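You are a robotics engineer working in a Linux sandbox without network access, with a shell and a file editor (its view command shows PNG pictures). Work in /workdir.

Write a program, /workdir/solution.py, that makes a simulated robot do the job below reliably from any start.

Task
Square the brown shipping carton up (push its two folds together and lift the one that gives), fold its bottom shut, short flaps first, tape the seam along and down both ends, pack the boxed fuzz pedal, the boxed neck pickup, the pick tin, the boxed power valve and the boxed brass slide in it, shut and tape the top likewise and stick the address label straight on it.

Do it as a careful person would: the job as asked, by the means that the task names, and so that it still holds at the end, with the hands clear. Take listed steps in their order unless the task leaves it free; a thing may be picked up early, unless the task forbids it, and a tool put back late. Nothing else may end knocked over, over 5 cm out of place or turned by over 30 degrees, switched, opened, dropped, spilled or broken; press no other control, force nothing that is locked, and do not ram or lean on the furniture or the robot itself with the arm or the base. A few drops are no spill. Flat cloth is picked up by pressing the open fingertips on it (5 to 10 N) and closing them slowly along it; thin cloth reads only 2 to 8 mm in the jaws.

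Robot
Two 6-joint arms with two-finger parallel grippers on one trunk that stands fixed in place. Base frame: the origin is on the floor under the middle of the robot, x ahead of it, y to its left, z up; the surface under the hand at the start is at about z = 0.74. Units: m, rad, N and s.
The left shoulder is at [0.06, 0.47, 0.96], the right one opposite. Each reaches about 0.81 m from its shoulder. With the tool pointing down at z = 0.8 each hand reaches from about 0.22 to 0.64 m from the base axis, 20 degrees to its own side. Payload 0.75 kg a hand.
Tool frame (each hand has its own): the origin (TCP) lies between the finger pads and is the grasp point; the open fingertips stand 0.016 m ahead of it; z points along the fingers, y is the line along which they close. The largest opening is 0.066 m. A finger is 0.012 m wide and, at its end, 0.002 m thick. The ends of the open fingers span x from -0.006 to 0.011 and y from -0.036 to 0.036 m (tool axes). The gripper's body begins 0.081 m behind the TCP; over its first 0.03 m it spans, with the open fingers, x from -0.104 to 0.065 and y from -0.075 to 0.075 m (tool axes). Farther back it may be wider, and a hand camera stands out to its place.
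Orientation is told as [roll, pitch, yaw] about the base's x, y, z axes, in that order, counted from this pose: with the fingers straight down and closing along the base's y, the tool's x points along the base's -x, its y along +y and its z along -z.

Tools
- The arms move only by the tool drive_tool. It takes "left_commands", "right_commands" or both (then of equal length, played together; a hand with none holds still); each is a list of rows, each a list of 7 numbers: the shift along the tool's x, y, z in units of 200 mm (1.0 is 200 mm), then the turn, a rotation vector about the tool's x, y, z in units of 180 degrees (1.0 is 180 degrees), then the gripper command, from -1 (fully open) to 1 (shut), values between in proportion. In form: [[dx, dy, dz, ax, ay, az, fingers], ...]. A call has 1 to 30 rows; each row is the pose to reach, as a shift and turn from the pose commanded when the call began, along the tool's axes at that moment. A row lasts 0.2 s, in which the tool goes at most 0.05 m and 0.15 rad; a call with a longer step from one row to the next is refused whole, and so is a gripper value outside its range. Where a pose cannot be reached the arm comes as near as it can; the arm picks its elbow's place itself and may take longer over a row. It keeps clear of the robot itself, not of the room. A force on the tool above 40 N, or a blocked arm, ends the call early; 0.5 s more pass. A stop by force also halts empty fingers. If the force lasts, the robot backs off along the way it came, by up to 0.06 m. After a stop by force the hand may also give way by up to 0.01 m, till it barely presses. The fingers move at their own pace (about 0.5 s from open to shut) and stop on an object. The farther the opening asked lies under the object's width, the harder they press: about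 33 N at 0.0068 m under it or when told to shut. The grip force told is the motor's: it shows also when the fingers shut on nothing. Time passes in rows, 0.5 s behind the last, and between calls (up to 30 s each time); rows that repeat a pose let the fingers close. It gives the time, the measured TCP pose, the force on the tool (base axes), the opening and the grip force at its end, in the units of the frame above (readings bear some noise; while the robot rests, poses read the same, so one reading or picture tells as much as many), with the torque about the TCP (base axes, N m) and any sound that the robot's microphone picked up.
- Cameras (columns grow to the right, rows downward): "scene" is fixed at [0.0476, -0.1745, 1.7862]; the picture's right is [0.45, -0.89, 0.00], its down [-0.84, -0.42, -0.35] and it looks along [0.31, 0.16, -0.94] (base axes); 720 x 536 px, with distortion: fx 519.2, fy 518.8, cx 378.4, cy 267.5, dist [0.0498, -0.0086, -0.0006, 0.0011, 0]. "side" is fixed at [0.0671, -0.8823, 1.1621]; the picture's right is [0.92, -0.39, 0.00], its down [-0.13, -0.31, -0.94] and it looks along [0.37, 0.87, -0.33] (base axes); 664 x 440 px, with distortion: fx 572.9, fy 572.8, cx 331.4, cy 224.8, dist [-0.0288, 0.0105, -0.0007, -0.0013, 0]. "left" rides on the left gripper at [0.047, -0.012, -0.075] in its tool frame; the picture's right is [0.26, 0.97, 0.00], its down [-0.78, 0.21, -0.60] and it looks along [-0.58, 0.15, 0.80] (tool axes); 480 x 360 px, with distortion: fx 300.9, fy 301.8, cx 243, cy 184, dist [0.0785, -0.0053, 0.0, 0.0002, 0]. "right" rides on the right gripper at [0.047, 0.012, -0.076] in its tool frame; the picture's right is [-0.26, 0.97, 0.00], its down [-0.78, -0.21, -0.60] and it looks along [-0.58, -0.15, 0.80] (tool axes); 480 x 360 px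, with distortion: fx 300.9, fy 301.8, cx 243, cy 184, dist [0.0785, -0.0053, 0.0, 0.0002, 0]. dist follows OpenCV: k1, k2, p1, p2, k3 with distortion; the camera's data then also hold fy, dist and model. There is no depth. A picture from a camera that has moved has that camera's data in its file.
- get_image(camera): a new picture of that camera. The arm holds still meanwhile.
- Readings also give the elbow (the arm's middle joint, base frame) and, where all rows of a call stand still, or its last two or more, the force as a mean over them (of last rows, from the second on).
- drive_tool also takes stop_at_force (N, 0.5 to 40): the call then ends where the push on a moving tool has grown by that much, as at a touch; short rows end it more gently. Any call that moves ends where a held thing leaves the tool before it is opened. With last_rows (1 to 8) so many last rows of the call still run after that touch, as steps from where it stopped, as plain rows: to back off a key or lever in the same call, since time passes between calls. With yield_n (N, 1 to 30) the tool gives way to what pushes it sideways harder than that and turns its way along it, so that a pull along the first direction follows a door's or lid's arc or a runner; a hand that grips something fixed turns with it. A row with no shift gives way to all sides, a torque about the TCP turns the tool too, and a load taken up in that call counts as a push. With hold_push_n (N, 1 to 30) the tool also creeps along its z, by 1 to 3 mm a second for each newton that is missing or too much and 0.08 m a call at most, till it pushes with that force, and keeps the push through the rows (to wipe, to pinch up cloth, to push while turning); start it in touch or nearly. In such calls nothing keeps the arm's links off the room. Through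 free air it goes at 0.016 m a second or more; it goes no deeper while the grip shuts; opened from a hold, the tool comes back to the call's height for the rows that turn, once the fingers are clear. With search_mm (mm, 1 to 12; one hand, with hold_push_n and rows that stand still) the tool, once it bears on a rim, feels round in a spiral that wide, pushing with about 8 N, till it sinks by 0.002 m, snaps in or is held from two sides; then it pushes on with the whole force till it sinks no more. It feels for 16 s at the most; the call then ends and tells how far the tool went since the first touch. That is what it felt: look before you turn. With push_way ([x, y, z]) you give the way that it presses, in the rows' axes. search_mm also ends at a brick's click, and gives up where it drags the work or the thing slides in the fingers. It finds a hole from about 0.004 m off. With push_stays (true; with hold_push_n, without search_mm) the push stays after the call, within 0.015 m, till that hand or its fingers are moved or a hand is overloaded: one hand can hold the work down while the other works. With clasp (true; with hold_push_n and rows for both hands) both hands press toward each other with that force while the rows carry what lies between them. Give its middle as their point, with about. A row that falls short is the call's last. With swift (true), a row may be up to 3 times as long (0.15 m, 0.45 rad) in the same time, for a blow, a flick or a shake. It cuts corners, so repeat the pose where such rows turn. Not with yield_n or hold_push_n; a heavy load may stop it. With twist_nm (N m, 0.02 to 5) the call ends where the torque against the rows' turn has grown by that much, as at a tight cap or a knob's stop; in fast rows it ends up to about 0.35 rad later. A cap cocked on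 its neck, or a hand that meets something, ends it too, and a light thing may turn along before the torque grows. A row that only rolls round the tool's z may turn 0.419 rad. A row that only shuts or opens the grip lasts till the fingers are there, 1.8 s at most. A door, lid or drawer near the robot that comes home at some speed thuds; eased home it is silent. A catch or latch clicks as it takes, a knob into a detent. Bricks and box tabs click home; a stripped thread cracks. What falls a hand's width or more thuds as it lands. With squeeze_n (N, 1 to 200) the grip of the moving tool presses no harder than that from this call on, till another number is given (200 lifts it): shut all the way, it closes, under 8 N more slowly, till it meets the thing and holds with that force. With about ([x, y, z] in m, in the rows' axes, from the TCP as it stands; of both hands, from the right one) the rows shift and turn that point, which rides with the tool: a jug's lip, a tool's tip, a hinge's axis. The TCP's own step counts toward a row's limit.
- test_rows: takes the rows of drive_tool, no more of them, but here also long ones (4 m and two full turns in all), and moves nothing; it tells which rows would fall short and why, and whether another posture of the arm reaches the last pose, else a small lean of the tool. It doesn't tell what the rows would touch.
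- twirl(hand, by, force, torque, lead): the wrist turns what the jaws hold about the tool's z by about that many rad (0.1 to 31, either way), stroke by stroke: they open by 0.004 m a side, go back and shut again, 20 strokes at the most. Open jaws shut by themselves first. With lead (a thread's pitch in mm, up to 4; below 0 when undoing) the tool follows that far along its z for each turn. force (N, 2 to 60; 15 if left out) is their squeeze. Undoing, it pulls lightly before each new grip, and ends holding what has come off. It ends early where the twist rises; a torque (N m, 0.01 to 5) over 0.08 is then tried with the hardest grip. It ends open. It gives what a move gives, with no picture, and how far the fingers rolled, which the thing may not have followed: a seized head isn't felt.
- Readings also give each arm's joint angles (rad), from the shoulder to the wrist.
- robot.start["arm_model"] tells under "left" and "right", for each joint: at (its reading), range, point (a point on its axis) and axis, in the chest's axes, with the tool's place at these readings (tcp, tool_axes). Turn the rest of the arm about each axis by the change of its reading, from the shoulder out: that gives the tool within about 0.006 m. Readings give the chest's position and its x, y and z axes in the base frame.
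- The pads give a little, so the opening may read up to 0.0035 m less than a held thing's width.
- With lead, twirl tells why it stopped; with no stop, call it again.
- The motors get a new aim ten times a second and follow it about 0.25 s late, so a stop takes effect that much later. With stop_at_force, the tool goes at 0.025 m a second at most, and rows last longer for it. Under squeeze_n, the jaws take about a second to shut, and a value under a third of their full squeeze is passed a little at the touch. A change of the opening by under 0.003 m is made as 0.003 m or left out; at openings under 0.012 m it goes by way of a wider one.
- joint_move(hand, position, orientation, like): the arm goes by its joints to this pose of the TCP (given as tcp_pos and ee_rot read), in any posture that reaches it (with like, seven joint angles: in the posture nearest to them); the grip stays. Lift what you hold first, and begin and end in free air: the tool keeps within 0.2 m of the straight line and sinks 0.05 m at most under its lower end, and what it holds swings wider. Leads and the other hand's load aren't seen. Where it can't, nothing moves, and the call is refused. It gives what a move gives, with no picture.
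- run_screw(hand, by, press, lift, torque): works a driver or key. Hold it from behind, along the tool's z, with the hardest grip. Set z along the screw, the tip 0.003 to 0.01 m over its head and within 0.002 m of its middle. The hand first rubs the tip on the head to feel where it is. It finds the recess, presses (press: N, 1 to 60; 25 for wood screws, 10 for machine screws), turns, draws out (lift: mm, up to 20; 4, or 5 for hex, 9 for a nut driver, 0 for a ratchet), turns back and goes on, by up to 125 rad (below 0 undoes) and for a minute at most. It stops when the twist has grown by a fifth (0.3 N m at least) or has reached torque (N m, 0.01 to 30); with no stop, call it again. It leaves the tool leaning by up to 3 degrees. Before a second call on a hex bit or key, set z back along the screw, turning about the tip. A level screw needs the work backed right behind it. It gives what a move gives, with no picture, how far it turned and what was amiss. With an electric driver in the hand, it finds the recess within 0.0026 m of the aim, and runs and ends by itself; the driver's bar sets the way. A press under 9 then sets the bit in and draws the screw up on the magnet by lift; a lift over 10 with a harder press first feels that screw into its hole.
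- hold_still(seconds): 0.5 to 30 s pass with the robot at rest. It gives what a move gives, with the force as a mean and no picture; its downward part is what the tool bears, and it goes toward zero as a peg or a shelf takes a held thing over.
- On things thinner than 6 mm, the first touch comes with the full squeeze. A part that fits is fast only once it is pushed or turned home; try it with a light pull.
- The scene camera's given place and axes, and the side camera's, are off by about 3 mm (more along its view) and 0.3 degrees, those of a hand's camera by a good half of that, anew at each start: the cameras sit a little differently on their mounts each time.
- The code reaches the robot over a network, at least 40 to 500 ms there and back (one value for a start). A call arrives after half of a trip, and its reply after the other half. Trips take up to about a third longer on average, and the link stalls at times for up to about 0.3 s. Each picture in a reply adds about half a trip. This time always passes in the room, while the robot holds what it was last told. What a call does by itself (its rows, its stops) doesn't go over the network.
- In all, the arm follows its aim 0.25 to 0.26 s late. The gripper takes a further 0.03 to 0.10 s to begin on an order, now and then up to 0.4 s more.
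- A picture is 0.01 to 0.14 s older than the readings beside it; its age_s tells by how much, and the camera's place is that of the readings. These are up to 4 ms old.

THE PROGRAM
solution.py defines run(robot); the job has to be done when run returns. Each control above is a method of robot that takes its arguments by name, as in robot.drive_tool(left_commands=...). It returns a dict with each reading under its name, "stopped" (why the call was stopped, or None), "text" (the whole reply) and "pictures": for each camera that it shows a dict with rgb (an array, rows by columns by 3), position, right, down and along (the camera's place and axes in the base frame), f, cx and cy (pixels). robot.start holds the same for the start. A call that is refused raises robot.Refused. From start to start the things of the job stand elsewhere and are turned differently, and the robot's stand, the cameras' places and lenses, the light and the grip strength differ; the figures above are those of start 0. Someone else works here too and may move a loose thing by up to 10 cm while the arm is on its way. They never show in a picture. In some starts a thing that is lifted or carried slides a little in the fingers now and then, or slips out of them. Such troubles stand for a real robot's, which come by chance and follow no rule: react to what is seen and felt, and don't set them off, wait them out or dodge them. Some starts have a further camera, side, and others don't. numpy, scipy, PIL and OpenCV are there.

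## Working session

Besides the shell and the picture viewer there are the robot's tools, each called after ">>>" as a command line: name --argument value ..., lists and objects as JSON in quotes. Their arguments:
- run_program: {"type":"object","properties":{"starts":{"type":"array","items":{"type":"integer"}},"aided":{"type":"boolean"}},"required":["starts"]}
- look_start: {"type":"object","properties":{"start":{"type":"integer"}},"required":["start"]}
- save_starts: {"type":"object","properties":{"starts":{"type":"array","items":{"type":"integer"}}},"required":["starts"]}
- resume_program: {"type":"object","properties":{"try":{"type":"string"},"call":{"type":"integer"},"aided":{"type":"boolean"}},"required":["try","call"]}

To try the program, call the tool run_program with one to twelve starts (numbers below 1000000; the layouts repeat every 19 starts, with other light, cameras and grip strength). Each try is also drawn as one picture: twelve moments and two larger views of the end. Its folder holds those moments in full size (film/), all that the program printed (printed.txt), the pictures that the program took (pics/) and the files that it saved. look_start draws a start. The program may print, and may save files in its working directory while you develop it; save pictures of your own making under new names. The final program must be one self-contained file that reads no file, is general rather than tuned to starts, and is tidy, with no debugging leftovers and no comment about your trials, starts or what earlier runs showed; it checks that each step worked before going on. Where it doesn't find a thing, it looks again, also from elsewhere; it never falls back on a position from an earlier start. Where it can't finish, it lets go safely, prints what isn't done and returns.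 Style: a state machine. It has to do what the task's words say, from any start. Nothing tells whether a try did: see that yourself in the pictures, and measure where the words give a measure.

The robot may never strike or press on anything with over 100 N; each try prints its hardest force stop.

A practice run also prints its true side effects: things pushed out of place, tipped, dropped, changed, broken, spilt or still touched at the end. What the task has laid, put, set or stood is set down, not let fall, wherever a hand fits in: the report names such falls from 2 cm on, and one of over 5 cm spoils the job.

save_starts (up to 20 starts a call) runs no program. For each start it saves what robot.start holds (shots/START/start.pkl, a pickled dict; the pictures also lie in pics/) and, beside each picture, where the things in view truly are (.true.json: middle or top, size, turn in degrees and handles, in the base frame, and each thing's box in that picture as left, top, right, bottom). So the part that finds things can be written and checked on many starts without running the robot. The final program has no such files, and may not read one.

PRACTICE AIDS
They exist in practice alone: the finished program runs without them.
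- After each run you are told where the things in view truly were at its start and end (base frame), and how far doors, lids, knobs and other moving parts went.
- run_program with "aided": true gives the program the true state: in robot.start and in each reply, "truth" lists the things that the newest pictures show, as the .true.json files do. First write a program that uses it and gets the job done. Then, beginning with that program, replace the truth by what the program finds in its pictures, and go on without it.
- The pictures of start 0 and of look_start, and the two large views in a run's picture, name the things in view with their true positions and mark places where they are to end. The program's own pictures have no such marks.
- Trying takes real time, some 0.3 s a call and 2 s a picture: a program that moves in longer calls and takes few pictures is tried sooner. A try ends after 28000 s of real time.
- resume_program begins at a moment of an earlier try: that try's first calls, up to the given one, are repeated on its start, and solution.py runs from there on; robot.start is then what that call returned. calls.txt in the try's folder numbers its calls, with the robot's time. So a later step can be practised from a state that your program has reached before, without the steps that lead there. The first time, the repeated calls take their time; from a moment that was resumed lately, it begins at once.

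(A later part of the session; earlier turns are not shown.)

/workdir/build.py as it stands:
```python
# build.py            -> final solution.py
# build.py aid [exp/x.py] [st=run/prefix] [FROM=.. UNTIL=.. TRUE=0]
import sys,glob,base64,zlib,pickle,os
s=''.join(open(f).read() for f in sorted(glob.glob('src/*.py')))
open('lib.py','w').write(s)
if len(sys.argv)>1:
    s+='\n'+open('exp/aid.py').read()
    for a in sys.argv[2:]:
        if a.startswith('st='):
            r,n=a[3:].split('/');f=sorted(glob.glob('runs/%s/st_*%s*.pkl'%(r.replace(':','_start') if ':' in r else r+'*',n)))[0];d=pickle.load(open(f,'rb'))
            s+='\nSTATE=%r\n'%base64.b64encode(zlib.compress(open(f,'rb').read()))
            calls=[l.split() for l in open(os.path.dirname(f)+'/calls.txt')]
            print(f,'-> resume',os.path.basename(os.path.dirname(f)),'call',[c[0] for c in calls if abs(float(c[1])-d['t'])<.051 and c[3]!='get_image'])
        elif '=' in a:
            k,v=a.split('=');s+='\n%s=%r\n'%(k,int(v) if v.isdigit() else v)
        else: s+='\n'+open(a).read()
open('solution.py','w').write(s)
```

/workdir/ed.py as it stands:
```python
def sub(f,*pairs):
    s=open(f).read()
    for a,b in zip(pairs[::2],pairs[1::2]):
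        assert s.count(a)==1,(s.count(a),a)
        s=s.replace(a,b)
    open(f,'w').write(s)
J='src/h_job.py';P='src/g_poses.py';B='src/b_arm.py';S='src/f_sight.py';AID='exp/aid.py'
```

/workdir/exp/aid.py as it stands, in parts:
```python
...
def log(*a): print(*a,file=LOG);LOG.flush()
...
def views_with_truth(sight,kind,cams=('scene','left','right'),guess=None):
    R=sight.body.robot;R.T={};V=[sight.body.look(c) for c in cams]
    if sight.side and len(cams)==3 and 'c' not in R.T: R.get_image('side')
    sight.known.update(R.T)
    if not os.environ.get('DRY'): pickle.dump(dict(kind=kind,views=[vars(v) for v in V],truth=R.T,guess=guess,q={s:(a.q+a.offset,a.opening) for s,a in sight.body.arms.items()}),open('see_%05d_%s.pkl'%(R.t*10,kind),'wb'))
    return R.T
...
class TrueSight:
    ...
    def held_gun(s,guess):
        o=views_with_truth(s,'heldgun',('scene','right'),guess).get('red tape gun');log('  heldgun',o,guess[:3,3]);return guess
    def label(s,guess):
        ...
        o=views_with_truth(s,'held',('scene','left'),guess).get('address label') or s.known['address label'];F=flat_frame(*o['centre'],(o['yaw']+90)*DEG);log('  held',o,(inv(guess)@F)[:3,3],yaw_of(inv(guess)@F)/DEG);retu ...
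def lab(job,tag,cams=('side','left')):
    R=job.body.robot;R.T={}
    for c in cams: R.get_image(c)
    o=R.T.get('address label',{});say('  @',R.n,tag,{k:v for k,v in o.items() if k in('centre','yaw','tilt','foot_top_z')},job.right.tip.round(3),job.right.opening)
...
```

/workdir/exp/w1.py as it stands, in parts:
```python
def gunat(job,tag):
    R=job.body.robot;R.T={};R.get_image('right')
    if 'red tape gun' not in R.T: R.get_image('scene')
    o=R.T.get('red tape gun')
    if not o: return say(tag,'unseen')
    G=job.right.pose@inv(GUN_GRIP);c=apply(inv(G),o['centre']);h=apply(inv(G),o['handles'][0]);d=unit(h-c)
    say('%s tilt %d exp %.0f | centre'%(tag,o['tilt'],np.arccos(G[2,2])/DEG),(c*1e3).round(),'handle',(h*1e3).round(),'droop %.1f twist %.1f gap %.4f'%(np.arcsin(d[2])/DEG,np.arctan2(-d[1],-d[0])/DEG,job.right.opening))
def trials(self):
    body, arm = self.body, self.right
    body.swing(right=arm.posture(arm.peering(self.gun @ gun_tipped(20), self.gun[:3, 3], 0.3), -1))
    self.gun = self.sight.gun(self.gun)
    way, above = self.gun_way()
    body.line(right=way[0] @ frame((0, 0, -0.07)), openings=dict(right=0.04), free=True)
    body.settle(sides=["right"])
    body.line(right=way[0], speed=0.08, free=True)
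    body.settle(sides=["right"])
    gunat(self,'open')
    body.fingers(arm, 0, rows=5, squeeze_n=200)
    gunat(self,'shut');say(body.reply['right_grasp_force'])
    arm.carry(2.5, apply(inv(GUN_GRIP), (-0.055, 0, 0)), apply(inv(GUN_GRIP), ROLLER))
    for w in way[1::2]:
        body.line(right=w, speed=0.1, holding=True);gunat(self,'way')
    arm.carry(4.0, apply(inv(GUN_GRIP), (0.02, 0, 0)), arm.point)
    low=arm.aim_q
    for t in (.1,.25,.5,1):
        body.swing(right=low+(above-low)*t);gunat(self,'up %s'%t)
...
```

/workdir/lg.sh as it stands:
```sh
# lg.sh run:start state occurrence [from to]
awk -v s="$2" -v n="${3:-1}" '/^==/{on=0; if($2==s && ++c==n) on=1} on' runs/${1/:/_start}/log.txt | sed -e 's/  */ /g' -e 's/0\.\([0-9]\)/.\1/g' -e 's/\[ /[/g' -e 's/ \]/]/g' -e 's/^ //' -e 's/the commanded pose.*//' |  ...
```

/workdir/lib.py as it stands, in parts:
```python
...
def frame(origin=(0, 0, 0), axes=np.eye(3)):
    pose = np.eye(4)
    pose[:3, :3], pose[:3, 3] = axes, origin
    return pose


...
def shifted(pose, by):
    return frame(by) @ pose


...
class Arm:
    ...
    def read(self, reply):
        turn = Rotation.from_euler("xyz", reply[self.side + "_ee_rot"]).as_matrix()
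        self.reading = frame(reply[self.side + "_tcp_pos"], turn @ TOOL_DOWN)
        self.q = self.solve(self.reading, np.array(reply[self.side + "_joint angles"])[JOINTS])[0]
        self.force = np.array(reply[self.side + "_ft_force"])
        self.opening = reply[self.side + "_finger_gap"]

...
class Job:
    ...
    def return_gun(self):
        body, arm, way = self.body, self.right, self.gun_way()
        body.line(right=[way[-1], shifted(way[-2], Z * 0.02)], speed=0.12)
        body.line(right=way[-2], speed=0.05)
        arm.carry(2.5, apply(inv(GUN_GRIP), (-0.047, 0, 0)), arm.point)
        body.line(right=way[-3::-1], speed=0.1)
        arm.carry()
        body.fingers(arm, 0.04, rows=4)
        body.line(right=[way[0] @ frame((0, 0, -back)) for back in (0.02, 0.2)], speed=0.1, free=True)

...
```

```bash
cd /workdir; python3 - <<'E'
from ed import *
sub(J,'''[way[0] @ frame((0, 0, -back)) for back in (0.02, 0.2)], speed=0.1''','''[way[0] @ frame((0, 0, -0.05)), shifted(way[2], Z * 0.17)], speed=0.1''')
s=open('exp/w1.py').read();g=s[:s.index('def trials')]
sub(AID,'def lab(job,tag',g+'def lab(job,tag',"""        o=views_with_truth(s,'heldgun',('scene','right'),guess).get('red tape gun');log('  heldgun',o,guess[:3,3]);return guess""","""        views_with_truth(s,'heldgun',('scene','right'),guess);gunat(s.body.robot.job,'  heldgun',log);return guess""","def gunat(job,tag):","def gunat(job,tag,say=say):")
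E
python3 build.py aid st=073:0/2533_tape UNTIL="turn_back"; SRC=0 python3 dry.py 0 
```

```text
runs/073_start0/st_02533_tape.pkl -> resume 073_start0 call ['160']
start 0 [0.33  0.322] dry ok: 85 s, 35 calls
```

>>> resume_program --try "073_start0" --call 160 --aided true

```text
start 0: the program ran to its end; ended at 359 s after 57 calls; force stops 0; side effects: none; picture: runs/077_start0/film.png
truly, at the start (base frame, m): brown shipping carton middle [0.329, 0.079, 0.742], turned -97.0 degrees; boxed fuzz pedal middle [0.415, 0.357, 0.768], turned -88.0 degrees; brown shipping carton inside top [0.285, 0.085, 0.813], turned -97.0 degrees; boxed neck pickup middle [0.332, 0.362, 0.759], turned -93.0 degrees; pick tin middle [0.25, 0.372, 0.754], turned -85.0 degrees; boxed power valve middle [0.395, 0.259, 0.762], turned 1.0 degrees; boxed brass slide middle [0.265, 0.27, 0.759], turned -4.0 degrees; address label middle [0.262, -0.4, 0.815], turned -90.0 degrees; label feeder middle [0.3, -0.4, 0.777], turned -90.0 degrees; blue tour t-shirt middle [0.541, -0.537, 0.786], its own corners (two of the hem, then the upper outer ends) [[0.584, -0.438, 0.742], [0.565, -0.47, 0.741], [0.502, -0.44, 0.771], [0.515, -0.441, 0.744]], the middle of its top edge [0.52, -0.595, 0.819], 12% lying open; order tray middle [0.33, 0.322, 0.746], turned -90.0 degrees; red tape gun middle [0.328, -0.246, 0.769], turned 6.0 degrees; patch plug middle [0.448, 0.466, 0.75], turned -90.0 degrees; patch plug middle [0.448, 0.506, 0.75], turned -90.0 degrees; brown shipping carton left bottom flap middle [0.251, 0.119, 0.748], turned to 0.0 degrees (shut 90.0, open 0.0); brown shipping carton left wall middle [0.333, 0.109, 0.748], turned to 2.0 degrees (shut 90.0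, open 0.0)
truly, at the end (base frame, m): brown shipping carton middle [0.348, -0.066, 0.861], turned -22.0 degrees; boxed fuzz pedal middle [0.415, 0.357, 0.768], turned -88.0 degrees; brown shipping carton inside top [0.375, 0.001, 0.906], turned -22.0 degrees; boxed neck pickup middle [0.332, 0.362, 0.759], turned -93.0 degrees; pick tin middle [0.25, 0.372, 0.754], turned -85.0 degrees; boxed power valve middle [0.395, 0.259, 0.762], turned 1.0 degrees; boxed brass slide middle [0.265, 0.27, 0.759], turned -4.0 degrees; address label middle [0.262, -0.4, 0.815], turned -90.0 degrees; brown shipping carton front bottom flap middle [0.361, -0.033, 0.912], turned to 90.3 degrees (shut 90.0, open 0.0); brown shipping carton back bottom flap middle [0.394, 0.032, 0.912], turned to 90.3 degrees (shut 90.0, open 0.0); brown shipping carton left bottom flap middle [0.316, 0.023, 0.908], turned to 90.0 degrees (shut 90.0, open 0.0); brown shipping carton back wall middle [0.407, 0.065, 0.861], turned to 92.8 degrees (shut 90.0, open 0.0); brown shipping carton right bottom flap middle [0.44, -0.024, 0.908], turned to 90.0 degrees (shut 90.0, open 0.0); brown shipping carton left wall middle [0.283, 0.038, 0.861], turned to 87.2 degrees (shut 90.0, open 0.0); red tape gun middle [0.329, -0.243, 0.769], turned 6.0 degrees; brown shipping carton right wall middle [0.472, -0.038, 0.861], turned to 87.2 degrees (shut 90.0, open 0.0)
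truly, parts that move: brown shipping carton left bottom flap turns from 90 (shut) to 0 (open) degrees: 0 at the start, 0 to 90 on the way, 90 at the end; brown shipping carton left wall turns from 90 (shut) to 0 (open) degrees: 2 at the start, 2 to 87.2 on the way, 87.2 at the end; brown shipping carton front bottom flap turns from 90 (shut) to 0 (open) degrees: 52.4 at the start, 52.4 to 90.3 on the way, 90.3 at the end; brown shipping carton back bottom flap turns from 90 (shut) to 0 (open) degrees: 44.4 at the start, 44.4 to 90.3 on the way, 90.3 at the end; brown shipping carton right bottom flap turns from 90 (shut) to 0 (open) degrees: 88.5 at the start, 88.5 to 90 on the way, 90 at the end; brown shipping carton back wall turns from 90 (shut) to 0 (open) degrees: 92.8 at the start, 92.8 to 92.8 on the way, 92.8 at the end; brown shipping carton right wall turns from 90 (shut) to 0 (open) degrees: 87.2 at the start, 87.2 to 87.2 on the way, 87.2 at the end; brown shipping carton left top flap turns from 90 (shut) to 0 (open) degrees: 0 at the start, 0 to 0 on the way, 0 at the end
```

```bash
cd /workdir; bash lg.sh 077:0 tape 1 9
```

```text
gun -.246, .769] 6.0 0
10 take_gun:1019 | r[.291 -.271 .819] e[2 2 3] F[0 0 2] g.0396 
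11 take_gun:1020 | r[.29 -.273 .817] e[1 1 1] F[0 0 2] g.0396 
12 take_gun:1020 | r[.289 -.273 .815] e[0 0 0] F[0 0 2] g.0396 
13 take_gun:1021 | r[.282 -.269 .745] e[0 -3 -1] F[0 0 2] g.0396 
14 take_gun:1022 | r[.284 -.267 .745] e[1 0 -1] F[3 2 -4] g.0396 
15 take_gun:1022 | r[.281 -.268 .745] e[-1 -1 -1] F[0 0 -4] g.0396 
16 take_gun:1022 | r[.284 -.265 .746] e[1 1 0] F[1 -2 -4] g.0396 
17 take_gun:1023 | r[.283 -.265 .747] e[0 1 1] F[1 0 0] g.0221 
18 take_gun:1025 | r[.367 -.253 .906] e[-1 1 0] F[2 0 -2] g.0218 
19 take_gun:1027 | r[.369 -.256 1.125] e[-1 -1 -1] F[0 -1 -9] g.0218 
20 tape:1072 | r[.499 -.136 1.158] e[0 0 -4] F[-6 -2 -5] g.0218 
heldgun 92 exp 90 | centre [-7. -5. -13.] handle [-99. -24. -8.] droop 2.6 twist 11.7 gap .0218
24 tape:1074 | r[.535 -.042 1.054] e[1 0 -2] F[1 0 -2] g.0218 
25 lay:1067 | r[.519 -.033 1.052] e[3 0 -4] F[11 1 -7] g.0225 rip 
26 lay:1067 | r[.513 -.032 1.079] e[3 -1 -7] F[5 -2 -8] g.0230 rip 
27 tape:1077 | r[.479 -.015 1.133] e[1 2 -7] F[6 4 -5] g.0218 
28 lay:1067 | r[.474 -.014 1.112] e[-3 3 -4] F[1 0 4] g.0218 rip 
29 lay:1067 | r[.438 .001 1.113] e[-3 3 0] F[5 3 4] g.0218 rip 
30 lay:1067 | r[.403 .017 1.113] e[-3 3 0] F[5 4 2] g.0218 rip 
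31 lay:1067 | r[.368 .03 1.112] e[-2 2 0] F[4 4 3] g.0218 rip 
32 tape:1079 | l[.29 .038 .946] e[-1 1 0] F[1 -5 -1] g.0405 
33 tape:1080 | l[.394 .089 .955] e[0 1 -1] F[-5 2 -1] g.0405 
34 tape:1082 | l[.38 .058 .931] e[-2 -2 0] F[0 0 2] g.0405 
35 tape:1083 | l[.383 .059 .93] e[1 -1 -1] F[5 -4 0] g.0405 
36 tape:1083 | l[.382 .061 .93] e[0 1 -1] F[5 -4 -1] g.0405 
37 tape:1083 | l[.383 .061 .931] e[1 1 0] F[6 -3 1] g.0405 
38 tape:1084 | l[.38 .06 .914] e[-2 0 -2] F[-1 2 14] g.0400 
39 lay:1067 | r[.314 .052 1.107] e[-3 2 -1] F[4 4 1] g.0218 rip 
40 lay:1067 | r[.261 .075 1.096] e[-4 2 -1] F[2 0 5] g.0218 rip 
41 lay:1067 | r[.211 .096 1.082] e[-4 2 -1] F[0 -4 2] g.0218 rip 
42 tape:1086 | r[.144 .141 1.019] e[-3 -1 -7] F[-1 -6 -4] g.0218 
43 lay:1067 | r[.16 .137 1.015] e[2 -1 -6] F[-4 6 -4] g.0220 rip 
44 lay:1067 | r[.166 .134 .984] e[0 -1 -8] F[-5 2 -1] g.0225 rip 
45 tape:1088 | r[.168 .115 1.173] e[-6 3 -11] F[0 0 -8] g.0225 snap 
46 tape:1089 | l[.453 .226 1.037] e[1 0 1] F[-6 0 -2] g.0405 
47 tape:1090 | r[.168 .115 1.175] e[-5 3 -9] F[0 1 -7] g.0225 
48 return_gun:1031 | r[.368 -.253 .928] e[0 1 2] F[-4 0 -3] g.0218 
49 return_gun:1032 | r[.368 -.253 .908] e[0 1 2] F[-3 0 -2] g.0218 
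50 return_gun:1034 | r[.283 -.265 .747] e[1 1 1] F[0 0 5] g.0218 
51 return_gun:1036 | r[.283 -.266 .747] e[0 1 1] F[0 0 2] g.0398 
52 return_gun:1037 | r[.292 -.265 .973] e[-1 -1 -2] F[1 0 -3] g.0398 
```

```bash
cd /workdir
python3 build.py aid; SRC=0 python3 dry.py 2 17 | cut -c1-200
```

```text
start 2 [0.38  0.222] dry ok: 706 s, 312 calls
    fold_short l-rail-carton -2@957
    fold_shortT l-rail-carton -2@957
    labelT r-finger-feeder -0@1160; hands 1@1185
start 17 [0.43  0.422] dry ok: 715 s, 311 calls
    fold_short l-rail-carton -2@957
    set_upright r-rail-gun 4@872
    fold_shortT l-rail-carton -2@957
    labelT r-finger-feeder -0@1160; hands 1@1185
```

>>> run_program --starts '[2,4,9,13,16,17,1,5]' --aided true

```text
start 2: the program ran to its end; ended at 427 s after 295 calls; force stops 0; side effects: mo carton back bottom is still touched; mo gun is still touched; picture: runs/078_start2/film.png
truly, at the start (base frame, m): brown shipping carton middle [0.337, -0.022, 0.742], turned -77.0 degrees; boxed fuzz pedal middle [0.465, 0.257, 0.768], turned -88.0 degrees; brown shipping carton inside top [0.294, -0.033, 0.813], turned -77.0 degrees; boxed neck pickup middle [0.382, 0.262, 0.759], turned -93.0 degrees; pick tin middle [0.3, 0.272, 0.754], turned -85.0 degrees; boxed power valve middle [0.445, 0.159, 0.762], turned 1.0 degrees; boxed brass slide middle [0.315, 0.17, 0.759], turned -4.0 degrees; address label middle [0.312, -0.5, 0.815], turned -90.0 degrees; order tray middle [0.38, 0.222, 0.746], turned -90.0 degrees; brown shipping carton left top flap middle [0.41, 0.026, 0.748], turned to 0.0 degrees (shut 90.0, open 0.0); brown shipping carton left wall middle [0.33, 0.007, 0.748], turned to 2.0 degrees (shut 90.0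, open 0.0); brown shipping carton front top flap middle [0.421, -0.002, 0.742], turned to 0.0 degrees (shut 90.0, open 0.0); patch plug middle [0.498, 0.366, 0.75], turned -90.0 degrees; brown shipping carton left bottom flap middle [0.25, -0.012, 0.748], turned to 0.0 degrees (shut 90.0, open 0.0); brown shipping carton front bottom flap middle [0.253, -0.042, 0.742], turned to 0.0 degrees (shut 90.0, open 0.0); patch plug middle [0.498, 0.406, 0.75], turned -90.0 degrees
truly, at the end (base frame, m): brown shipping carton middle [0.345, -0.107, 0.861], turned -24.0 degrees; boxed fuzz pedal middle [0.465, 0.257, 0.768], turned -88.0 degrees; brown shipping carton inside top [0.375, -0.042, 0.906], turned -24.0 degrees; boxed neck pickup middle [0.382, 0.262, 0.759], turned -93.0 degrees; pick tin middle [0.3, 0.272, 0.754], turned -85.0 degrees; boxed power valve middle [0.445, 0.159, 0.762], turned 1.0 degrees; boxed brass slide middle [0.315, 0.17, 0.759], turned -4.0 degrees; address label middle [0.312, -0.5, 0.815], turned -90.0 degrees; brown shipping carton back bottom flap middle [0.396, -0.011, 0.912], turned to 90.3 degrees (shut 90.0, open 0.0); brown shipping carton back wall middle [0.41, 0.021, 0.861], turned to 92.8 degrees (shut 90.0, open 0.0); red tape gun middle [0.295, 0.004, 1.07], turned -19.0 degrees; brown shipping carton left bottom flap middle [0.317, -0.017, 0.908], turned to 90.0 degrees (shut 90.0, open 0.0); brown shipping carton front bottom flap middle [0.36, -0.074, 0.912], turned to 90.3 degrees (shut 90.0, open 0.0); brown shipping carton right bottom flap middle [0.439, -0.069, 0.908], turned to 90.0 degrees (shut 90.0, open 0.0); brown shipping carton left wall middle [0.285, -0.001, 0.861], turned to 87.2 degrees (shut 90.0,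 open 0.0); brown shipping carton right wall middle [0.47, -0.085, 0.861], turned to 87.2 degrees (shut 90.0, open 0.0)
truly, parts that move: brown shipping carton left top flap turns from 90 (shut) to 0 (open) degrees: 0 at the start, 0 to 0 on the way, 0 at the end; brown shipping carton left wall turns from 90 (shut) to 0 (open) degrees: 2 at the start, 2 to 102.2 on the way, 87.2 at the end; brown shipping carton front top flap turns from 90 (shut) to 0 (open) degrees: 0 at the start, 0 to 1.4 on the way, 1.2 at the end; brown shipping carton left bottom flap turns from 90 (shut) to 0 (open) degrees: 0 at the start, 0 to 108.7 on the way, 90 at the end; brown shipping carton front bottom flap turns from 90 (shut) to 0 (open) degrees: 0 at the start, -1 to 90.3 on the way, 90.3 at the end; brown shipping carton back bottom flap turns from 90 (shut) to 0 (open) degrees: 0 at the start, -1.2 to 90.3 on the way, 90.3 at the end; brown shipping carton back wall turns from 90 (shut) to 0 (open) degrees: 178 at the start, 45 to 178 on the way, 92.8 at the end; brown shipping carton right bottom flap turns from 90 (shut) to 0 (open) degrees: -0 at the start, -0 to 112.5 on the way, 90 at the end
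TROUBLE the tape does not take [('tape', 1085), ('lay', 1065)]
  @ 295  backB=90 backW=93 frontB=90 leftB=90 leftW=87 rightB=90 rightW=87 | [0.345, -0.107, 0.861] -24.0 90

start 4: the program ran to its end; ended at 301 s after 201 calls; force stops 0; side effects: mo carton back bottom is still touched; mo carton front bottom is still touched; mo gun is still touched; picture: runs/078_start4/film.png
truly, at the start (base frame, m): brown shipping carton middle [0.488, 0.078, 0.742], turned -85.0 degrees; boxed fuzz pedal middle [0.565, 0.357, 0.768], turned -88.0 degrees; brown shipping carton inside top [0.444, 0.074, 0.813], turned -85.0 degrees; boxed neck pickup middle [0.482, 0.362, 0.759], turned -93.0 degrees; pick tin middle [0.4, 0.372, 0.754], turned -85.0 degrees; boxed power valve middle [0.545, 0.259, 0.762], turned 1.0 degrees; boxed brass slide middle [0.415, 0.27, 0.759], turned -4.0 degrees; address label middle [0.412, -0.4, 0.815], turned -90.0 degrees; brown shipping carton left bottom flap middle [0.403, 0.1, 0.748], turned to 0.0 degrees (shut 90.0, open 0.0); order tray middle [0.48, 0.322, 0.746], turned -90.0 degrees; brown shipping carton front bottom flap middle [0.402, 0.07, 0.742], turned to 0.0 degrees (shut 90.0, open 0.0); brown shipping carton left wall middle [0.485, 0.108, 0.748], turned to 2.0 degrees (shut 90.0, open 0.0); brown shipping carton back bottom flap middle [0.414, -0.07, 0.751], turned to 0.0 degrees (shut 90.0, open 0.0); brown shipping carton left top flap middle [0.567, 0.115, 0.748], turned to 0.0 degrees (shut 90.0, open 0.0); brown shipping carton back wall middle [0.5, -0.062, 0.751], turned to 178.0 degrees (shut 90.0, open 0.0); brown shipping carton front top flap middle [0.574, 0.085, 0.742], turned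 to 0.0 degrees (shut 90.0, open 0.0)
truly, at the end (base frame, m): brown shipping carton middle [0.394, -0.071, 0.861], turned -23.0 degrees; boxed fuzz pedal middle [0.565, 0.357, 0.768], turned -88.0 degrees; brown shipping carton inside top [0.422, -0.005, 0.906], turned -23.0 degrees; boxed neck pickup middle [0.482, 0.362, 0.759], turned -93.0 degrees; pick tin middle [0.4, 0.372, 0.754], turned -85.0 degrees; boxed power valve middle [0.545, 0.259, 0.762], turned 1.0 degrees; boxed brass slide middle [0.415, 0.27, 0.759], turned -4.0 degrees; address label middle [0.412, -0.4, 0.815], turned -90.0 degrees; brown shipping carton left bottom flap middle [0.363, 0.02, 0.908], turned to 90.0 degrees (shut 90.0, open 0.0); red tape gun middle [0.553, -0.049, 1.011], turned -13.0 degrees; brown shipping carton left wall middle [0.331, 0.035, 0.861], turned to 88.3 degrees (shut 90.0, open 0.0); brown shipping carton front bottom flap middle [0.408, -0.038, 0.912], turned to 90.3 degrees (shut 90.0, open 0.0); brown shipping carton back bottom flap middle [0.44, 0.027, 0.912], turned to 90.3 degrees (shut 90.0, open 0.0); brown shipping carton back wall middle [0.454, 0.06, 0.861], turned to 91.7 degrees (shut 90.0, open 0.0); brown shipping carton right bottom flap middle [0.485, -0.031, 0.908], turned to 90.0 degrees (shut 90.0, open 0.0); brown shipping carton left top flap middle [0.331, 0.035, 0.779], turned to 0.0 degrees (shut 90.0, open 0.0)
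truly, parts that move: brown shipping carton left bottom flap turns from 90 (shut) to 0 (open) degrees: 0 at the start, 0 to 116.6 on the way, 90 at the end; brown shipping carton front bottom flap turns from 90 (shut) to 0 (open) degrees: 0 at the start, 0 to 90.4 on the way, 90.3 at the end; brown shipping carton left wall turns from 90 (shut) to 0 (open) degrees: 2 at the start, 2 to 103 on the way, 88.3 at the end; brown shipping carton back bottom flap turns from 90 (shut) to 0 (open) degrees: 0 at the start, -0.1 to 90.3 on the way, 90.3 at the end; brown shipping carton left top flap turns from 90 (shut) to 0 (open) degrees: 0 at the start, 0 to 0 on the way, 0 at the end; brown shipping carton back wall turns from 90 (shut) to 0 (open) degrees: 178 at the start, 45 to 178 on the way, 91.7 at the end; brown shipping carton front top flap turns from 90 (shut) to 0 (open) degrees: 0 at the start, -1.2 to 1 on the way, -0.7 at the end; brown shipping carton right bottom flap turns from 90 (shut) to 0 (open) degrees: -0 at the start, -0 to 117.1 on the way, 90 at the end
TROUBLE the tape does not take [('tape', 1076), ('lay', 1065)]
  @ 201  backB=90 backW=92 frontB=90 leftB=90 leftW=88 rightB=90 | [0.394, -0.071, 0.861] -23.0 90

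start 9: the program ran to its end; ended at 365 s after 223 calls; force stops 0; side effects: mo carton back bottom is still touched; mo carton front bottom is still touched; mo gun is still touched; picture: runs/078_start9/film.png
truly, at the start (base frame, m): brown shipping carton middle [0.328, -0.01, 0.742], turned -79.0 degrees; boxed fuzz pedal middle [0.415, 0.307, 0.768], turned -88.0 degrees; brown shipping carton inside top [0.284, -0.019, 0.813], turned -79.0 degrees; boxed neck pickup middle [0.332, 0.312, 0.759], turned -93.0 degrees; pick tin middle [0.25, 0.322, 0.754], turned -85.0 degrees; boxed power valve middle [0.395, 0.209, 0.762], turned 1.0 degrees; boxed brass slide middle [0.265, 0.22, 0.759], turned -4.0 degrees; address label middle [0.262, -0.45, 0.815], turned -90.0 degrees; patch plug middle [0.448, 0.416, 0.75], turned -90.0 degrees; patch plug middle [0.448, 0.456, 0.75], turned -90.0 degrees; order tray middle [0.33, 0.272, 0.746], turned -90.0 degrees; patch plug middle [0.448, 0.488, 0.75], turned -90.0 degrees; patch lead middle [0.547, 0.436, 0.747]; brown shipping carton left bottom flap middle [0.241, 0.003, 0.748], turned to 0.0 degrees (shut 90.0, open 0.0); brown shipping carton left wall middle [0.322, 0.019, 0.748], turned to 2.0 degrees (shut 90.0, open 0.0); brown shipping carton front bottom flap middle [0.243, -0.027, 0.742], turned to 0.0 degrees (shut 90.0, open 0.0)
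truly, at the end (base frame, m): brown shipping carton middle [0.343, -0.074, 0.861], turned -24.0 degrees; boxed fuzz pedal middle [0.415, 0.307, 0.768], turned -88.0 degrees; boxed neck pickup middle [0.332, 0.312, 0.759], turned -93.0 degrees; pick tin middle [0.25, 0.322, 0.754], turned -85.0 degrees; boxed power valve middle [0.395, 0.209, 0.762], turned 1.0 degrees; boxed brass slide middle [0.265, 0.22, 0.759], turned -4.0 degrees; address label middle [0.262, -0.45, 0.815], turned -90.0 degrees; brown shipping carton left bottom flap middle [0.314, 0.015, 0.908], turned to 90.0 degrees (shut 90.0, open 0.0); brown shipping carton left wall middle [0.282, 0.031, 0.861], turned to 87.2 degrees (shut 90.0, open 0.0); red tape gun middle [0.502, -0.063, 0.997], turned -19.0 degrees; brown shipping carton front bottom flap middle [0.358, -0.042, 0.912], turned to 90.3 degrees (shut 90.0, open 0.0); brown shipping carton back bottom flap middle [0.393, 0.021, 0.912], turned to 90.3 degrees (shut 90.0, open 0.0); brown shipping carton back wall middle [0.408, 0.054, 0.861], turned to 92.8 degrees (shut 90.0, open 0.0); brown shipping carton right bottom flap middle [0.436, -0.036, 0.908], turned to 90.0 degrees (shut 90.0, open 0.0); brown shipping carton left top flap middle [0.282, 0.031, 0.779], turned to 0.0 degrees (shut 90.0, open 0.0); brown shipping carton right wall middle [0.468, -0.052, 0.861], turned to 87.2 degrees (shut 90.0, open 0.0)
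truly, parts that move: brown shipping carton left bottom flap turns from 90 (shut) to 0 (open) degrees: 0 at the start, 0 to 114.3 on the way, 90 at the end; brown shipping carton left wall turns from 90 (shut) to 0 (open) degrees: 2 at the start, 2 to 135 on the way, 87.2 at the end; brown shipping carton front bottom flap turns from 90 (shut) to 0 (open) degrees: 0 at the start, 0 to 90.3 on the way, 90.3 at the end; brown shipping carton back bottom flap turns from 90 (shut) to 0 (open) degrees: 0 at the start, 0 to 90.3 on the way, 90.3 at the end; brown shipping carton right bottom flap turns from 90 (shut) to 0 (open) degrees: -0 at the start, -0 to 116.5 on the way, 90 at the end; brown shipping carton right wall turns from 90 (shut) to 0 (open) degrees: 2 at the start, 2 to 135 on the way, 87.2 at the end; brown shipping carton right top flap turns from 90 (shut) to 0 (open) degrees: -0 at the start, -0 to -0 on the way, -0 at the end; brown shipping carton back wall turns from 90 (shut) to 0 (open) degrees: 178 at the start, 45 to 178 on the way, 92.8 at the end
TROUBLE the tape does not take [('tape', 1076), ('lay', 1065)]
  @ 223  backB=90 backW=93 frontB=90 leftB=90 leftW=87 rightB=90 rightW=87 | [0.343, -0.074, 0.861] -24.0 90

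start 13: the program ran to its end; ended at 363 s after 222 calls; force stops 0; side effects: mo carton back bottom is still touched; mo carton front bottom is still touched; mo gun is still touched; picture: runs/078_start13/film.png
truly, at the start (base frame, m): brown shipping carton middle [0.441, -0.011, 0.742], turned -88.0 degrees; boxed fuzz pedal middle [0.515, 0.257, 0.768], turned -88.0 degrees; brown shipping carton inside top [0.396, -0.012, 0.813], turned -88.0 degrees; boxed neck pickup middle [0.432, 0.262, 0.759], turned -93.0 degrees; pick tin middle [0.35, 0.272, 0.754], turned -85.0 degrees; boxed power valve middle [0.495, 0.159, 0.762], turned 1.0 degrees; boxed brass slide middle [0.365, 0.17, 0.759], turned -4.0 degrees; address label middle [0.362, -0.5, 0.815], turned -90.0 degrees; brown shipping carton back bottom flap middle [0.358, -0.153, 0.751], turned to 0.0 degrees (shut 90.0, open 0.0); order tray middle [0.43, 0.222, 0.746], turned -90.0 degrees; brown shipping carton back wall middle [0.445, -0.151, 0.751], turned to 178.0 degrees (shut 90.0, open 0.0); brown shipping carton front bottom flap middle [0.354, -0.013, 0.742], turned to 0.0 degrees (shut 90.0, open 0.0); brown shipping carton left bottom flap middle [0.357, 0.017, 0.748], turned to 0.0 degrees (shut 90.0, open 0.0); brown shipping carton left wall middle [0.44, 0.019, 0.748], turned to 2.0 degrees (shut 90.0, open 0.0); brown shipping carton back top flap middle [0.531, -0.148, 0.751], turned to 0.0 degrees (shut 90.0, open 0.0); brown shipping carton front top flap middle [0.527, -0.009, 0.742], turned to 0.0 degrees (shut 90.0, open 0.0)
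truly, at the end (base frame, m): brown shipping carton middle [0.349, -0.103, 0.861], turned -25.0 degrees; boxed fuzz pedal middle [0.517, 0.254, 0.768], turned -87.0 degrees; brown shipping carton inside top [0.379, -0.038, 0.906], turned -25.0 degrees; boxed neck pickup middle [0.434, 0.257, 0.759], turned -92.0 degrees; pick tin middle [0.352, 0.266, 0.754], turned -84.0 degrees; boxed power valve middle [0.499, 0.156, 0.762], turned 2.0 degrees; boxed brass slide middle [0.369, 0.164, 0.759], turned -3.0 degrees; address label middle [0.362, -0.5, 0.815], turned -90.0 degrees; brown shipping carton left bottom flap middle [0.319, -0.01, 0.908], turned to 90.0 degrees (shut 90.0, open 0.0); brown shipping carton left wall middle [0.287, 0.005, 0.861], turned to 89.6 degrees (shut 90.0, open 0.0); red tape gun middle [0.504, -0.089, 0.999], turned -18.0 degrees; brown shipping carton back bottom flap middle [0.395, -0.005, 0.912], turned to 90.3 degrees (shut 90.0, open 0.0); brown shipping carton front bottom flap middle [0.364, -0.071, 0.912], turned to 90.3 degrees (shut 90.0, open 0.0); brown shipping carton back wall middle [0.41, 0.027, 0.862], turned to 90.4 degrees (shut 90.0, open 0.0); brown shipping carton right bottom flap middle [0.439, -0.066, 0.908], turned to 90.0 degrees (shut 90.0, open 0.0); brown shipping carton left top flap middle [0.287, 0.005, 0.779], turned to 0.0 degrees (shut 90.0, open 0.0)
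truly, parts that move: brown shipping carton back bottom flap turns from 90 (shut) to 0 (open) degrees: 0 at the start, 0 to 90.3 on the way, 90.3 at the end; brown shipping carton back wall turns from 90 (shut) to 0 (open) degrees: 178 at the start, 45 to 178 on the way, 90.4 at the end; brown shipping carton front bottom flap turns from 90 (shut) to 0 (open) degrees: 0 at the start, 0 to 90.4 on the way, 90.3 at the end; brown shipping carton left bottom flap turns from 90 (shut) to 0 (open) degrees: 0 at the start, 0 to 116.5 on the way, 90 at the end; brown shipping carton left wall turns from 90 (shut) to 0 (open) degrees: 2 at the start, 2 to 102.1 on the way, 89.6 at the end; brown shipping carton back top flap turns from 90 (shut) to 0 (open) degrees: 0 at the start, 0 to 0.5 on the way, 0.2 at the end; brown shipping carton front top flap turns from 90 (shut) to 0 (open) degrees: 0 at the start, 0 to 1.5 on the way, 1.4 at the end; brown shipping carton right bottom flap turns from 90 (shut) to 0 (open) degrees: -0 at the start, -0 to 120.5 on the way, 90 at the end
TROUBLE the tape does not take [('tape', 1076), ('lay', 1065)]
  @ 222  backB=90 backW=90 frontB=90 leftB=90 leftW=90 rightB=90 | [0.349, -0.103, 0.861] -25.0 90

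start 16: the program ran to its end; ended at 97 s after 67 calls; force stops 1, the hardest at 45 N; side effects: none; picture: runs/078_start16/film.png
truly, at the start (base frame, m): brown shipping carton middle [0.267, 0.125, 0.742], turned -73.0 degrees; boxed fuzz pedal middle [0.415, 0.407, 0.768], turned -88.0 degrees; brown shipping carton inside top [0.224, 0.113, 0.813], turned -73.0 degrees; boxed neck pickup middle [0.332, 0.412, 0.759], turned -93.0 degrees; pick tin middle [0.25, 0.422, 0.754], turned -85.0 degrees; boxed power valve middle [0.395, 0.309, 0.762], turned 1.0 degrees; boxed brass slide middle [0.265, 0.32, 0.759], turned -4.0 degrees; address label middle [0.262, -0.35, 0.815], turned -90.0 degrees; brown shipping carton back wall middle [0.307, -0.009, 0.751], turned to 178.0 degrees (shut 90.0, open 0.0); brown shipping carton back bottom flap middle [0.224, -0.033, 0.751], turned to 0.0 degrees (shut 90.0, open 0.0); brown shipping carton back top flap middle [0.39, 0.016, 0.751], turned to 0.0 degrees (shut 90.0, open 0.0); brown shipping carton left wall middle [0.258, 0.154, 0.748], turned to 2.0 degrees (shut 90.0, open 0.0); brown shipping carton front bottom flap middle [0.184, 0.101, 0.742], turned to 0.0 degrees (shut 90.0, open 0.0); brown shipping carton front top flap middle [0.349, 0.15, 0.742], turned to 0.0 degrees (shut 90.0, open 0.0); brown shipping carton left bottom flap middle [0.179, 0.131, 0.748], turned to 0.0 degrees (shut 90.0, open 0.0); brown shipping carton left top flap middle [0.337, 0.178, 0.748], turned to 0.0 degrees (shut 90.0, open 0.0)
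truly, at the end (base frame, m): brown shipping carton middle [0.341, 0.085, 0.756], turned -86.0 degrees; boxed fuzz pedal middle [0.415, 0.407, 0.768], turned -88.0 degrees; brown shipping carton inside top [0.296, 0.092, 0.827], turned -86.0 degrees; boxed neck pickup middle [0.332, 0.412, 0.759], turned -93.0 degrees; pick tin middle [0.25, 0.422, 0.754], turned -85.0 degrees; boxed power valve middle [0.395, 0.309, 0.762], turned 1.0 degrees; boxed brass slide middle [0.265, 0.32, 0.759], turned -4.0 degrees; address label middle [0.262, -0.35, 0.815], turned -90.0 degrees; brown shipping carton left wall middle [0.339, 0.116, 0.758], turned to 2.2 degrees (shut 90.0, open 0.0); brown shipping carton left bottom flap middle [0.257, 0.109, 0.758], turned to 0.0 degrees (shut 90.0, open 0.0); brown shipping carton left top flap middle [0.421, 0.122, 0.758], turned to 0.0 degrees (shut 90.0, open 0.0); brown shipping carton back wall middle [0.352, -0.052, 0.785], turned to 177.8 degrees (shut 90.0, open 0.0); brown shipping carton front bottom flap middle [0.255, 0.078, 0.756], turned to -0.0 degrees (shut 90.0, open 0.0); brown shipping carton front top flap middle [0.427, 0.092, 0.756], turned to 0.0 degrees (shut 90.0, open 0.0); brown shipping carton back bottom flap middle [0.266, -0.059, 0.785], turned to 0.3 degrees (shut 90.0, open 0.0); brown shipping carton back top flap middle [0.438, -0.045, 0.785], turned to 0.3 degrees (shut 90.0, open 0.0)
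truly, parts that move: brown shipping carton back wall turns from 90 (shut) to 0 (open) degrees: 178 at the start, 177.8 to 178 on the way, 177.8 at the end; brown shipping carton back bottom flap turns from 90 (shut) to 0 (open) degrees: 0 at the start, 0 to 0.3 on the way, 0.3 at the end; brown shipping carton back top flap turns from 90 (shut) to 0 (open) degrees: 0 at the start, 0 to 0.3 on the way, 0.3 at the end; brown shipping carton left wall turns from 90 (shut) to 0 (open) degrees: 2 at the start, 2 to 2.2 on the way, 2.2 at the end; brown shipping carton front bottom flap turns from 90 (shut) to 0 (open) degrees: 0 at the start, 0 to 0 on the way, -0 at the end; brown shipping carton front top flap turns from 90 (shut) to 0 (open) degrees: 0 at the start, 0 to 0 on the way, 0 at the end; brown shipping carton left bottom flap turns from 90 (shut) to 0 (open) degrees: 0 at the start, 0 to 0 on the way, 0 at the end; brown shipping carton left top flap turns from 90 (shut) to 0 (open) degrees: 0 at the start, 0 to 0 on the way, 0 at the end
TROUBLE stopped in row 3 (left hand): the force on the tool passed its limit at 45 N (the readings are from after the stop); the commanded pose is now the measured one [('square', 834), ('both', 396)]
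  @ 67  backW=178 leftW=2 rightW=2 | [0.341, 0.091, 0.779] -86.0 22

start 17: the program ran to its end; ended at 290 s after 191 calls; force stops 0; side effects: mo carton back bottom is still touched; mo carton front bottom is still touched; mo gun is still touched; picture: runs/078_start17/film.png
truly, at the start (base frame, m): brown shipping carton middle [0.41, 0.18, 0.742], turned -90.0 degrees; boxed fuzz pedal middle [0.515, 0.457, 0.768], turned -88.0 degrees; brown shipping carton inside top [0.365, 0.18, 0.813], turned -90.0 degrees; boxed neck pickup middle [0.432, 0.462, 0.759], turned -93.0 degrees; pick tin middle [0.35, 0.472, 0.754], turned -85.0 degrees; boxed power valve middle [0.495, 0.359, 0.762], turned 1.0 degrees; boxed brass slide middle [0.365, 0.37, 0.759], turned -4.0 degrees; address label middle [0.362, -0.3, 0.815], turned -90.0 degrees; brown shipping carton back bottom flap middle [0.324, 0.04, 0.751], turned to 0.0 degrees (shut 90.0, open 0.0); brown shipping carton back wall middle [0.41, 0.04, 0.751], turned to 178.0 degrees (shut 90.0, open 0.0); order tray middle [0.43, 0.422, 0.746], turned -90.0 degrees; brown shipping carton front bottom flap middle [0.324, 0.18, 0.742], turned to 0.0 degrees (shut 90.0, open 0.0); brown shipping carton left bottom flap middle [0.328, 0.21, 0.748], turned to 0.0 degrees (shut 90.0, open 0.0); brown shipping carton back top flap middle [0.496, 0.04, 0.751], turned to 0.0 degrees (shut 90.0, open 0.0); red tape gun middle [0.44, -0.155, 0.769], turned 5.0 degrees; brown shipping carton left wall middle [0.41, 0.21, 0.748], turned to 2.0 degrees (shut 90.0, open 0.0)
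truly, at the end (base frame, m): brown shipping carton middle [0.34, -0.026, 0.862], turned -25.0 degrees; boxed fuzz pedal middle [0.515, 0.457, 0.768], turned -88.0 degrees; brown shipping carton inside top [0.369, 0.04, 0.906], turned -25.0 degrees; boxed neck pickup middle [0.432, 0.462, 0.759], turned -93.0 degrees; pick tin middle [0.35, 0.472, 0.754], turned -85.0 degrees; boxed power valve middle [0.495, 0.359, 0.762], turned 1.0 degrees; boxed brass slide middle [0.365, 0.37, 0.759], turned -4.0 degrees; address label middle [0.362, -0.3, 0.815], turned -90.0 degrees; brown shipping carton left bottom flap middle [0.312, 0.064, 0.908], turned to 90.0 degrees (shut 90.0, open 0.0); brown shipping carton left wall middle [0.28, 0.081, 0.861], turned to 87.2 degrees (shut 90.0, open 0.0); red tape gun middle [0.493, -0.007, 1.014], turned -18.0 degrees; brown shipping carton front bottom flap middle [0.354, 0.007, 0.912], turned to 90.3 degrees (shut 90.0, open 0.0); brown shipping carton back bottom flap middle [0.39, 0.07, 0.912], turned to 90.3 degrees (shut 90.0, open 0.0); brown shipping carton back wall middle [0.406, 0.102, 0.862], turned to 92.8 degrees (shut 90.0, open 0.0); brown shipping carton right bottom flap middle [0.433, 0.012, 0.909], turned to 90.0 degrees (shut 90.0, open 0.0); brown shipping carton left top flap middle [0.281, 0.081, 0.779], turned to -0.0 degrees (shut 90.0, open 0.0)
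truly, parts that move: brown shipping carton back bottom flap turns from 90 (shut) to 0 (open) degrees: 0 at the start, -0.5 to 90.3 on the way, 90.3 at the end; brown shipping carton back wall turns from 90 (shut) to 0 (open) degrees: 178 at the start, 45 to 178 on the way, 92.8 at the end; brown shipping carton front bottom flap turns from 90 (shut) to 0 (open) degrees: 0 at the start, 0 to 90.3 on the way, 90.3 at the end; brown shipping carton left bottom flap turns from 90 (shut) to 0 (open) degrees: 0 at the start, 0 to 113.9 on the way, 90 at the end; brown shipping carton back top flap turns from 90 (shut) to 0 (open) degrees: 0 at the start, 0 to 0 on the way, 0 at the end; brown shipping carton left wall turns from 90 (shut) to 0 (open) degrees: 2 at the start, 2 to 101.8 on the way, 87.2 at the end; brown shipping carton left top flap turns from 90 (shut) to 0 (open) degrees: 0 at the start, 0 to 0 on the way, -0 at the end; brown shipping carton front top flap turns from 90 (shut) to 0 (open) degrees: 0 at the start, 0 to 2.8 on the way, 2.4 at the end
TROUBLE the tape does not take [('tape', 1076), ('lay', 1065)]
  @ 191  backB=90 backW=93 frontB=90 leftB=90 leftW=87 rightB=90 | [0.34, -0.026, 0.862] -25.0 90

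start 1: the program ran to its end; ended at 678 s after 423 calls; force stops 1, the hardest at 40 N; side effects: mo carton back top is still touched; picture: runs/078_start1/film.png
truly, at the start (base frame, m): brown shipping carton middle [0.375, 0.021, 0.742], turned -65.0 degrees; boxed fuzz pedal middle [0.515, 0.307, 0.768], turned -88.0 degrees; brown shipping carton inside top [0.335, 0.002, 0.813], turned -65.0 degrees; boxed neck pickup middle [0.432, 0.312, 0.759], turned -93.0 degrees; pick tin middle [0.35, 0.322, 0.754], turned -85.0 degrees; boxed power valve middle [0.495, 0.209, 0.762], turned 1.0 degrees; boxed brass slide middle [0.365, 0.22, 0.759], turned -4.0 degrees; address label middle [0.362, -0.45, 0.815], turned -90.0 degrees; brown shipping carton left bottom flap middle [0.288, 0.013, 0.748], turned to 0.0 degrees (shut 90.0, open 0.0); brown shipping carton front bottom flap middle [0.297, -0.016, 0.742], turned to 0.0 degrees (shut 90.0, open 0.0); order tray middle [0.43, 0.272, 0.746], turned -90.0 degrees; brown shipping carton left wall middle [0.363, 0.048, 0.748], turned to 2.0 degrees (shut 90.0, open 0.0); brown shipping carton back bottom flap middle [0.357, -0.142, 0.751], turned to 0.0 degrees (shut 90.0, open 0.0); brown shipping carton back wall middle [0.435, -0.106, 0.751], turned to 178.0 degrees (shut 90.0, open 0.0); brown shipping carton left top flap middle [0.437, 0.083, 0.748], turned to 0.0 degrees (shut 90.0, open 0.0); brown shipping carton front top flap middle [0.454, 0.058, 0.742], turned to 0.0 degrees (shut 90.0, open 0.0)
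truly, at the end (base frame, m): brown shipping carton middle [0.433, 0.032, 0.792], turned -98.0 degrees; boxed fuzz pedal middle [0.384, 0.061, 0.77], turned -95.0 degrees; brown shipping carton inside top [0.362, 0.042, 0.748], turned -98.0 degrees; boxed neck pickup middle [0.328, 0.09, 0.762], turned -102.0 degrees; pick tin middle [0.383, 0.06, 0.804], turned -98.0 degrees; boxed power valve middle [0.328, 0.09, 0.795], turned -102.0 degrees; boxed brass slide middle [0.315, -0.006, 0.762], turned 81.0 degrees; address label middle [0.362, -0.45, 0.815], turned -90.0 degrees; brown shipping carton right top flap middle [0.352, -0.024, 0.841], turned to 86.7 degrees (shut 90.0, open 0.0); brown shipping carton back top flap middle [0.313, 0.047, 0.871], turned to 39.5 degrees (shut 90.0, open 0.0); brown shipping carton left top flap middle [0.372, 0.107, 0.843], turned to 84.4 degrees (shut 90.0, open 0.0); brown shipping carton left wall middle [0.376, 0.142, 0.792], turned to 89.0 degrees (shut 90.0, open 0.0); brown shipping carton right wall middle [0.347, -0.06, 0.792], turned to 89.0 degrees (shut 90.0, open 0.0); brown shipping carton back wall middle [0.291, 0.05, 0.792], turned to 91.0 degrees (shut 90.0, open 0.0); brown shipping carton front top flap middle [0.45, 0.03, 0.874], turned to -28.6 degrees (shut 90.0, open 0.0); brown shipping carton right bottom flap middle [0.352, -0.024, 0.745], turned to 89.7 degrees (shut 90.0, open 0.0)
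truly, parts that move: brown shipping carton left bottom flap turns from 90 (shut) to 0 (open) degrees: 0 at the start, 0 to 121.1 on the way, 89.7 at the end; brown shipping carton front bottom flap turns from 90 (shut) to 0 (open) degrees: 0 at the start, 0 to 90.4 on the way, 90 at the end; brown shipping carton left wall turns from 90 (shut) to 0 (open) degrees: 2 at the start, 2 to 135 on the way, 89 at the end; brown shipping carton back bottom flap turns from 90 (shut) to 0 (open) degrees: 0 at the start, 0 to 90.4 on the way, 90 at the end; brown shipping carton back wall turns from 90 (shut) to 0 (open) degrees: 178 at the start, 45 to 178 on the way, 91 at the end; brown shipping carton left top flap turns from 90 (shut) to 0 (open) degrees: 0 at the start, 0 to 105.5 on the way, 84.4 at the end; brown shipping carton front top flap turns from 90 (shut) to 0 (open) degrees: 0 at the start, -76.9 to 1.5 on the way, -28.6 at the end; brown shipping carton right bottom flap turns from 90 (shut) to 0 (open) degrees: -0 at the start, -0 to 122.1 on the way, 89.7 at the end
TROUBLE stopped in row 4 (right hand): the force on the tool passed its limit at 40 N (the readings are from after the stop); the commanded pose is now the measured one [('fold_short', 965), ('move', 929)]
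  @ 423  backB=90 backT=40 backW=91 frontT=-29 leftT=84 leftW=89 rightB=90 rightT=87 rightW=89 | [0.433, 0.032, 0.792] -98.0 90

start 5: the program ran to its end; ended at 267 s after 192 calls; force stops 0; side effects: mo carton back bottom is still touched; mo carton front bottom is still touched; mo gun is still touched; picture: runs/078_start5/film.png
truly, at the start (base frame, m): brown shipping carton middle [0.344, 0.115, 0.742], turned -74.0 degrees; boxed fuzz pedal middle [0.415, 0.407, 0.768], turned -88.0 degrees; brown shipping carton inside top [0.301, 0.103, 0.813], turned -74.0 degrees; boxed neck pickup middle [0.332, 0.412, 0.759], turned -93.0 degrees; pick tin middle [0.25, 0.422, 0.754], turned -85.0 degrees; boxed power valve middle [0.395, 0.309, 0.762], turned 1.0 degrees; boxed brass slide middle [0.265, 0.32, 0.759], turned -4.0 degrees; address label middle [0.262, -0.35, 0.815], turned -90.0 degrees; brown shipping carton back bottom flap middle [0.298, -0.043, 0.751], turned to 0.0 degrees (shut 90.0, open 0.0); brown shipping carton back wall middle [0.381, -0.02, 0.751], turned to 178.0 degrees (shut 90.0, open 0.0); brown shipping carton front bottom flap middle [0.26, 0.091, 0.742], turned to 0.0 degrees (shut 90.0, open 0.0); brown shipping carton left bottom flap middle [0.256, 0.121, 0.748], turned to 0.0 degrees (shut 90.0, open 0.0); brown shipping carton left wall middle [0.335, 0.144, 0.748], turned to 2.0 degrees (shut 90.0, open 0.0); brown shipping carton back top flap middle [0.464, 0.003, 0.751], turned to 0.0 degrees (shut 90.0, open 0.0); brown shipping carton front top flap middle [0.427, 0.138, 0.742], turned to 0.0 degrees (shut 90.0, open 0.0); brown shipping carton left top flap middle [0.415, 0.166, 0.748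], turned to 0.0 degrees (shut 90.0, open 0.0)
truly, at the end (base frame, m): brown shipping carton middle [0.352, -0.066, 0.861], turned -24.0 degrees; boxed fuzz pedal middle [0.415, 0.407, 0.768], turned -88.0 degrees; brown shipping carton inside top [0.382, -0.001, 0.906], turned -24.0 degrees; boxed neck pickup middle [0.332, 0.412, 0.759], turned -93.0 degrees; pick tin middle [0.25, 0.422, 0.754], turned -85.0 degrees; boxed power valve middle [0.395, 0.309, 0.762], turned 1.0 degrees; boxed brass slide middle [0.265, 0.32, 0.759], turned -4.0 degrees; address label middle [0.262, -0.35, 0.815], turned -90.0 degrees; brown shipping carton left bottom flap middle [0.324, 0.024, 0.908], turned to 90.0 degrees (shut 90.0, open 0.0); red tape gun middle [0.517, -0.051, 1.066], turned 17.0 degrees; brown shipping carton left wall middle [0.292, 0.04, 0.861], turned to 87.2 degrees (shut 90.0, open 0.0); brown shipping carton front bottom flap middle [0.367, -0.034, 0.912], turned to 90.3 degrees (shut 90.0, open 0.0); brown shipping carton back bottom flap middle [0.403, 0.029, 0.912], turned to 90.3 degrees (shut 90.0, open 0.0); brown shipping carton back wall middle [0.418, 0.062, 0.861], turned to 92.8 degrees (shut 90.0, open 0.0); brown shipping carton right bottom flap middle [0.446, -0.028, 0.908], turned to 90.0 degrees (shut 90.0, open 0.0); brown shipping carton left top flap middle [0.292, 0.04, 0.779], turned to 0.0 degrees (shut 90.0, open 0.0)
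truly, parts that move: brown shipping carton back bottom flap turns from 90 (shut) to 0 (open) degrees: 0 at the start, -1.5 to 90.3 on the way, 90.3 at the end; brown shipping carton back wall turns from 90 (shut) to 0 (open) degrees: 178 at the start, 45 to 178 on the way, 92.8 at the end; brown shipping carton front bottom flap turns from 90 (shut) to 0 (open) degrees: 0 at the start, -1.5 to 90.3 on the way, 90.3 at the end; brown shipping carton left bottom flap turns from 90 (shut) to 0 (open) degrees: 0 at the start, 0 to 118.4 on the way, 90 at the end; brown shipping carton left wall turns from 90 (shut) to 0 (open) degrees: 2 at the start, 2 to 135 on the way, 87.2 at the end; brown shipping carton back top flap turns from 90 (shut) to 0 (open) degrees: 0 at the start, -0.5 to 0 on the way, -0.5 at the end; brown shipping carton front top flap turns from 90 (shut) to 0 (open) degrees: 0 at the start, -1.1 to 1.4 on the way, -0.7 at the end; brown shipping carton left top flap turns from 90 (shut) to 0 (open) degrees: 0 at the start, 0 to 0 on the way, 0 at the end
TROUBLE the tape does not take [('tape', 1076), ('lay', 1065)]
  @ 192  backB=90 backW=93 frontB=90 leftB=90 leftW=87 rightB=90 | [0.352, -0.066, 0.861] -24.0 90
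```

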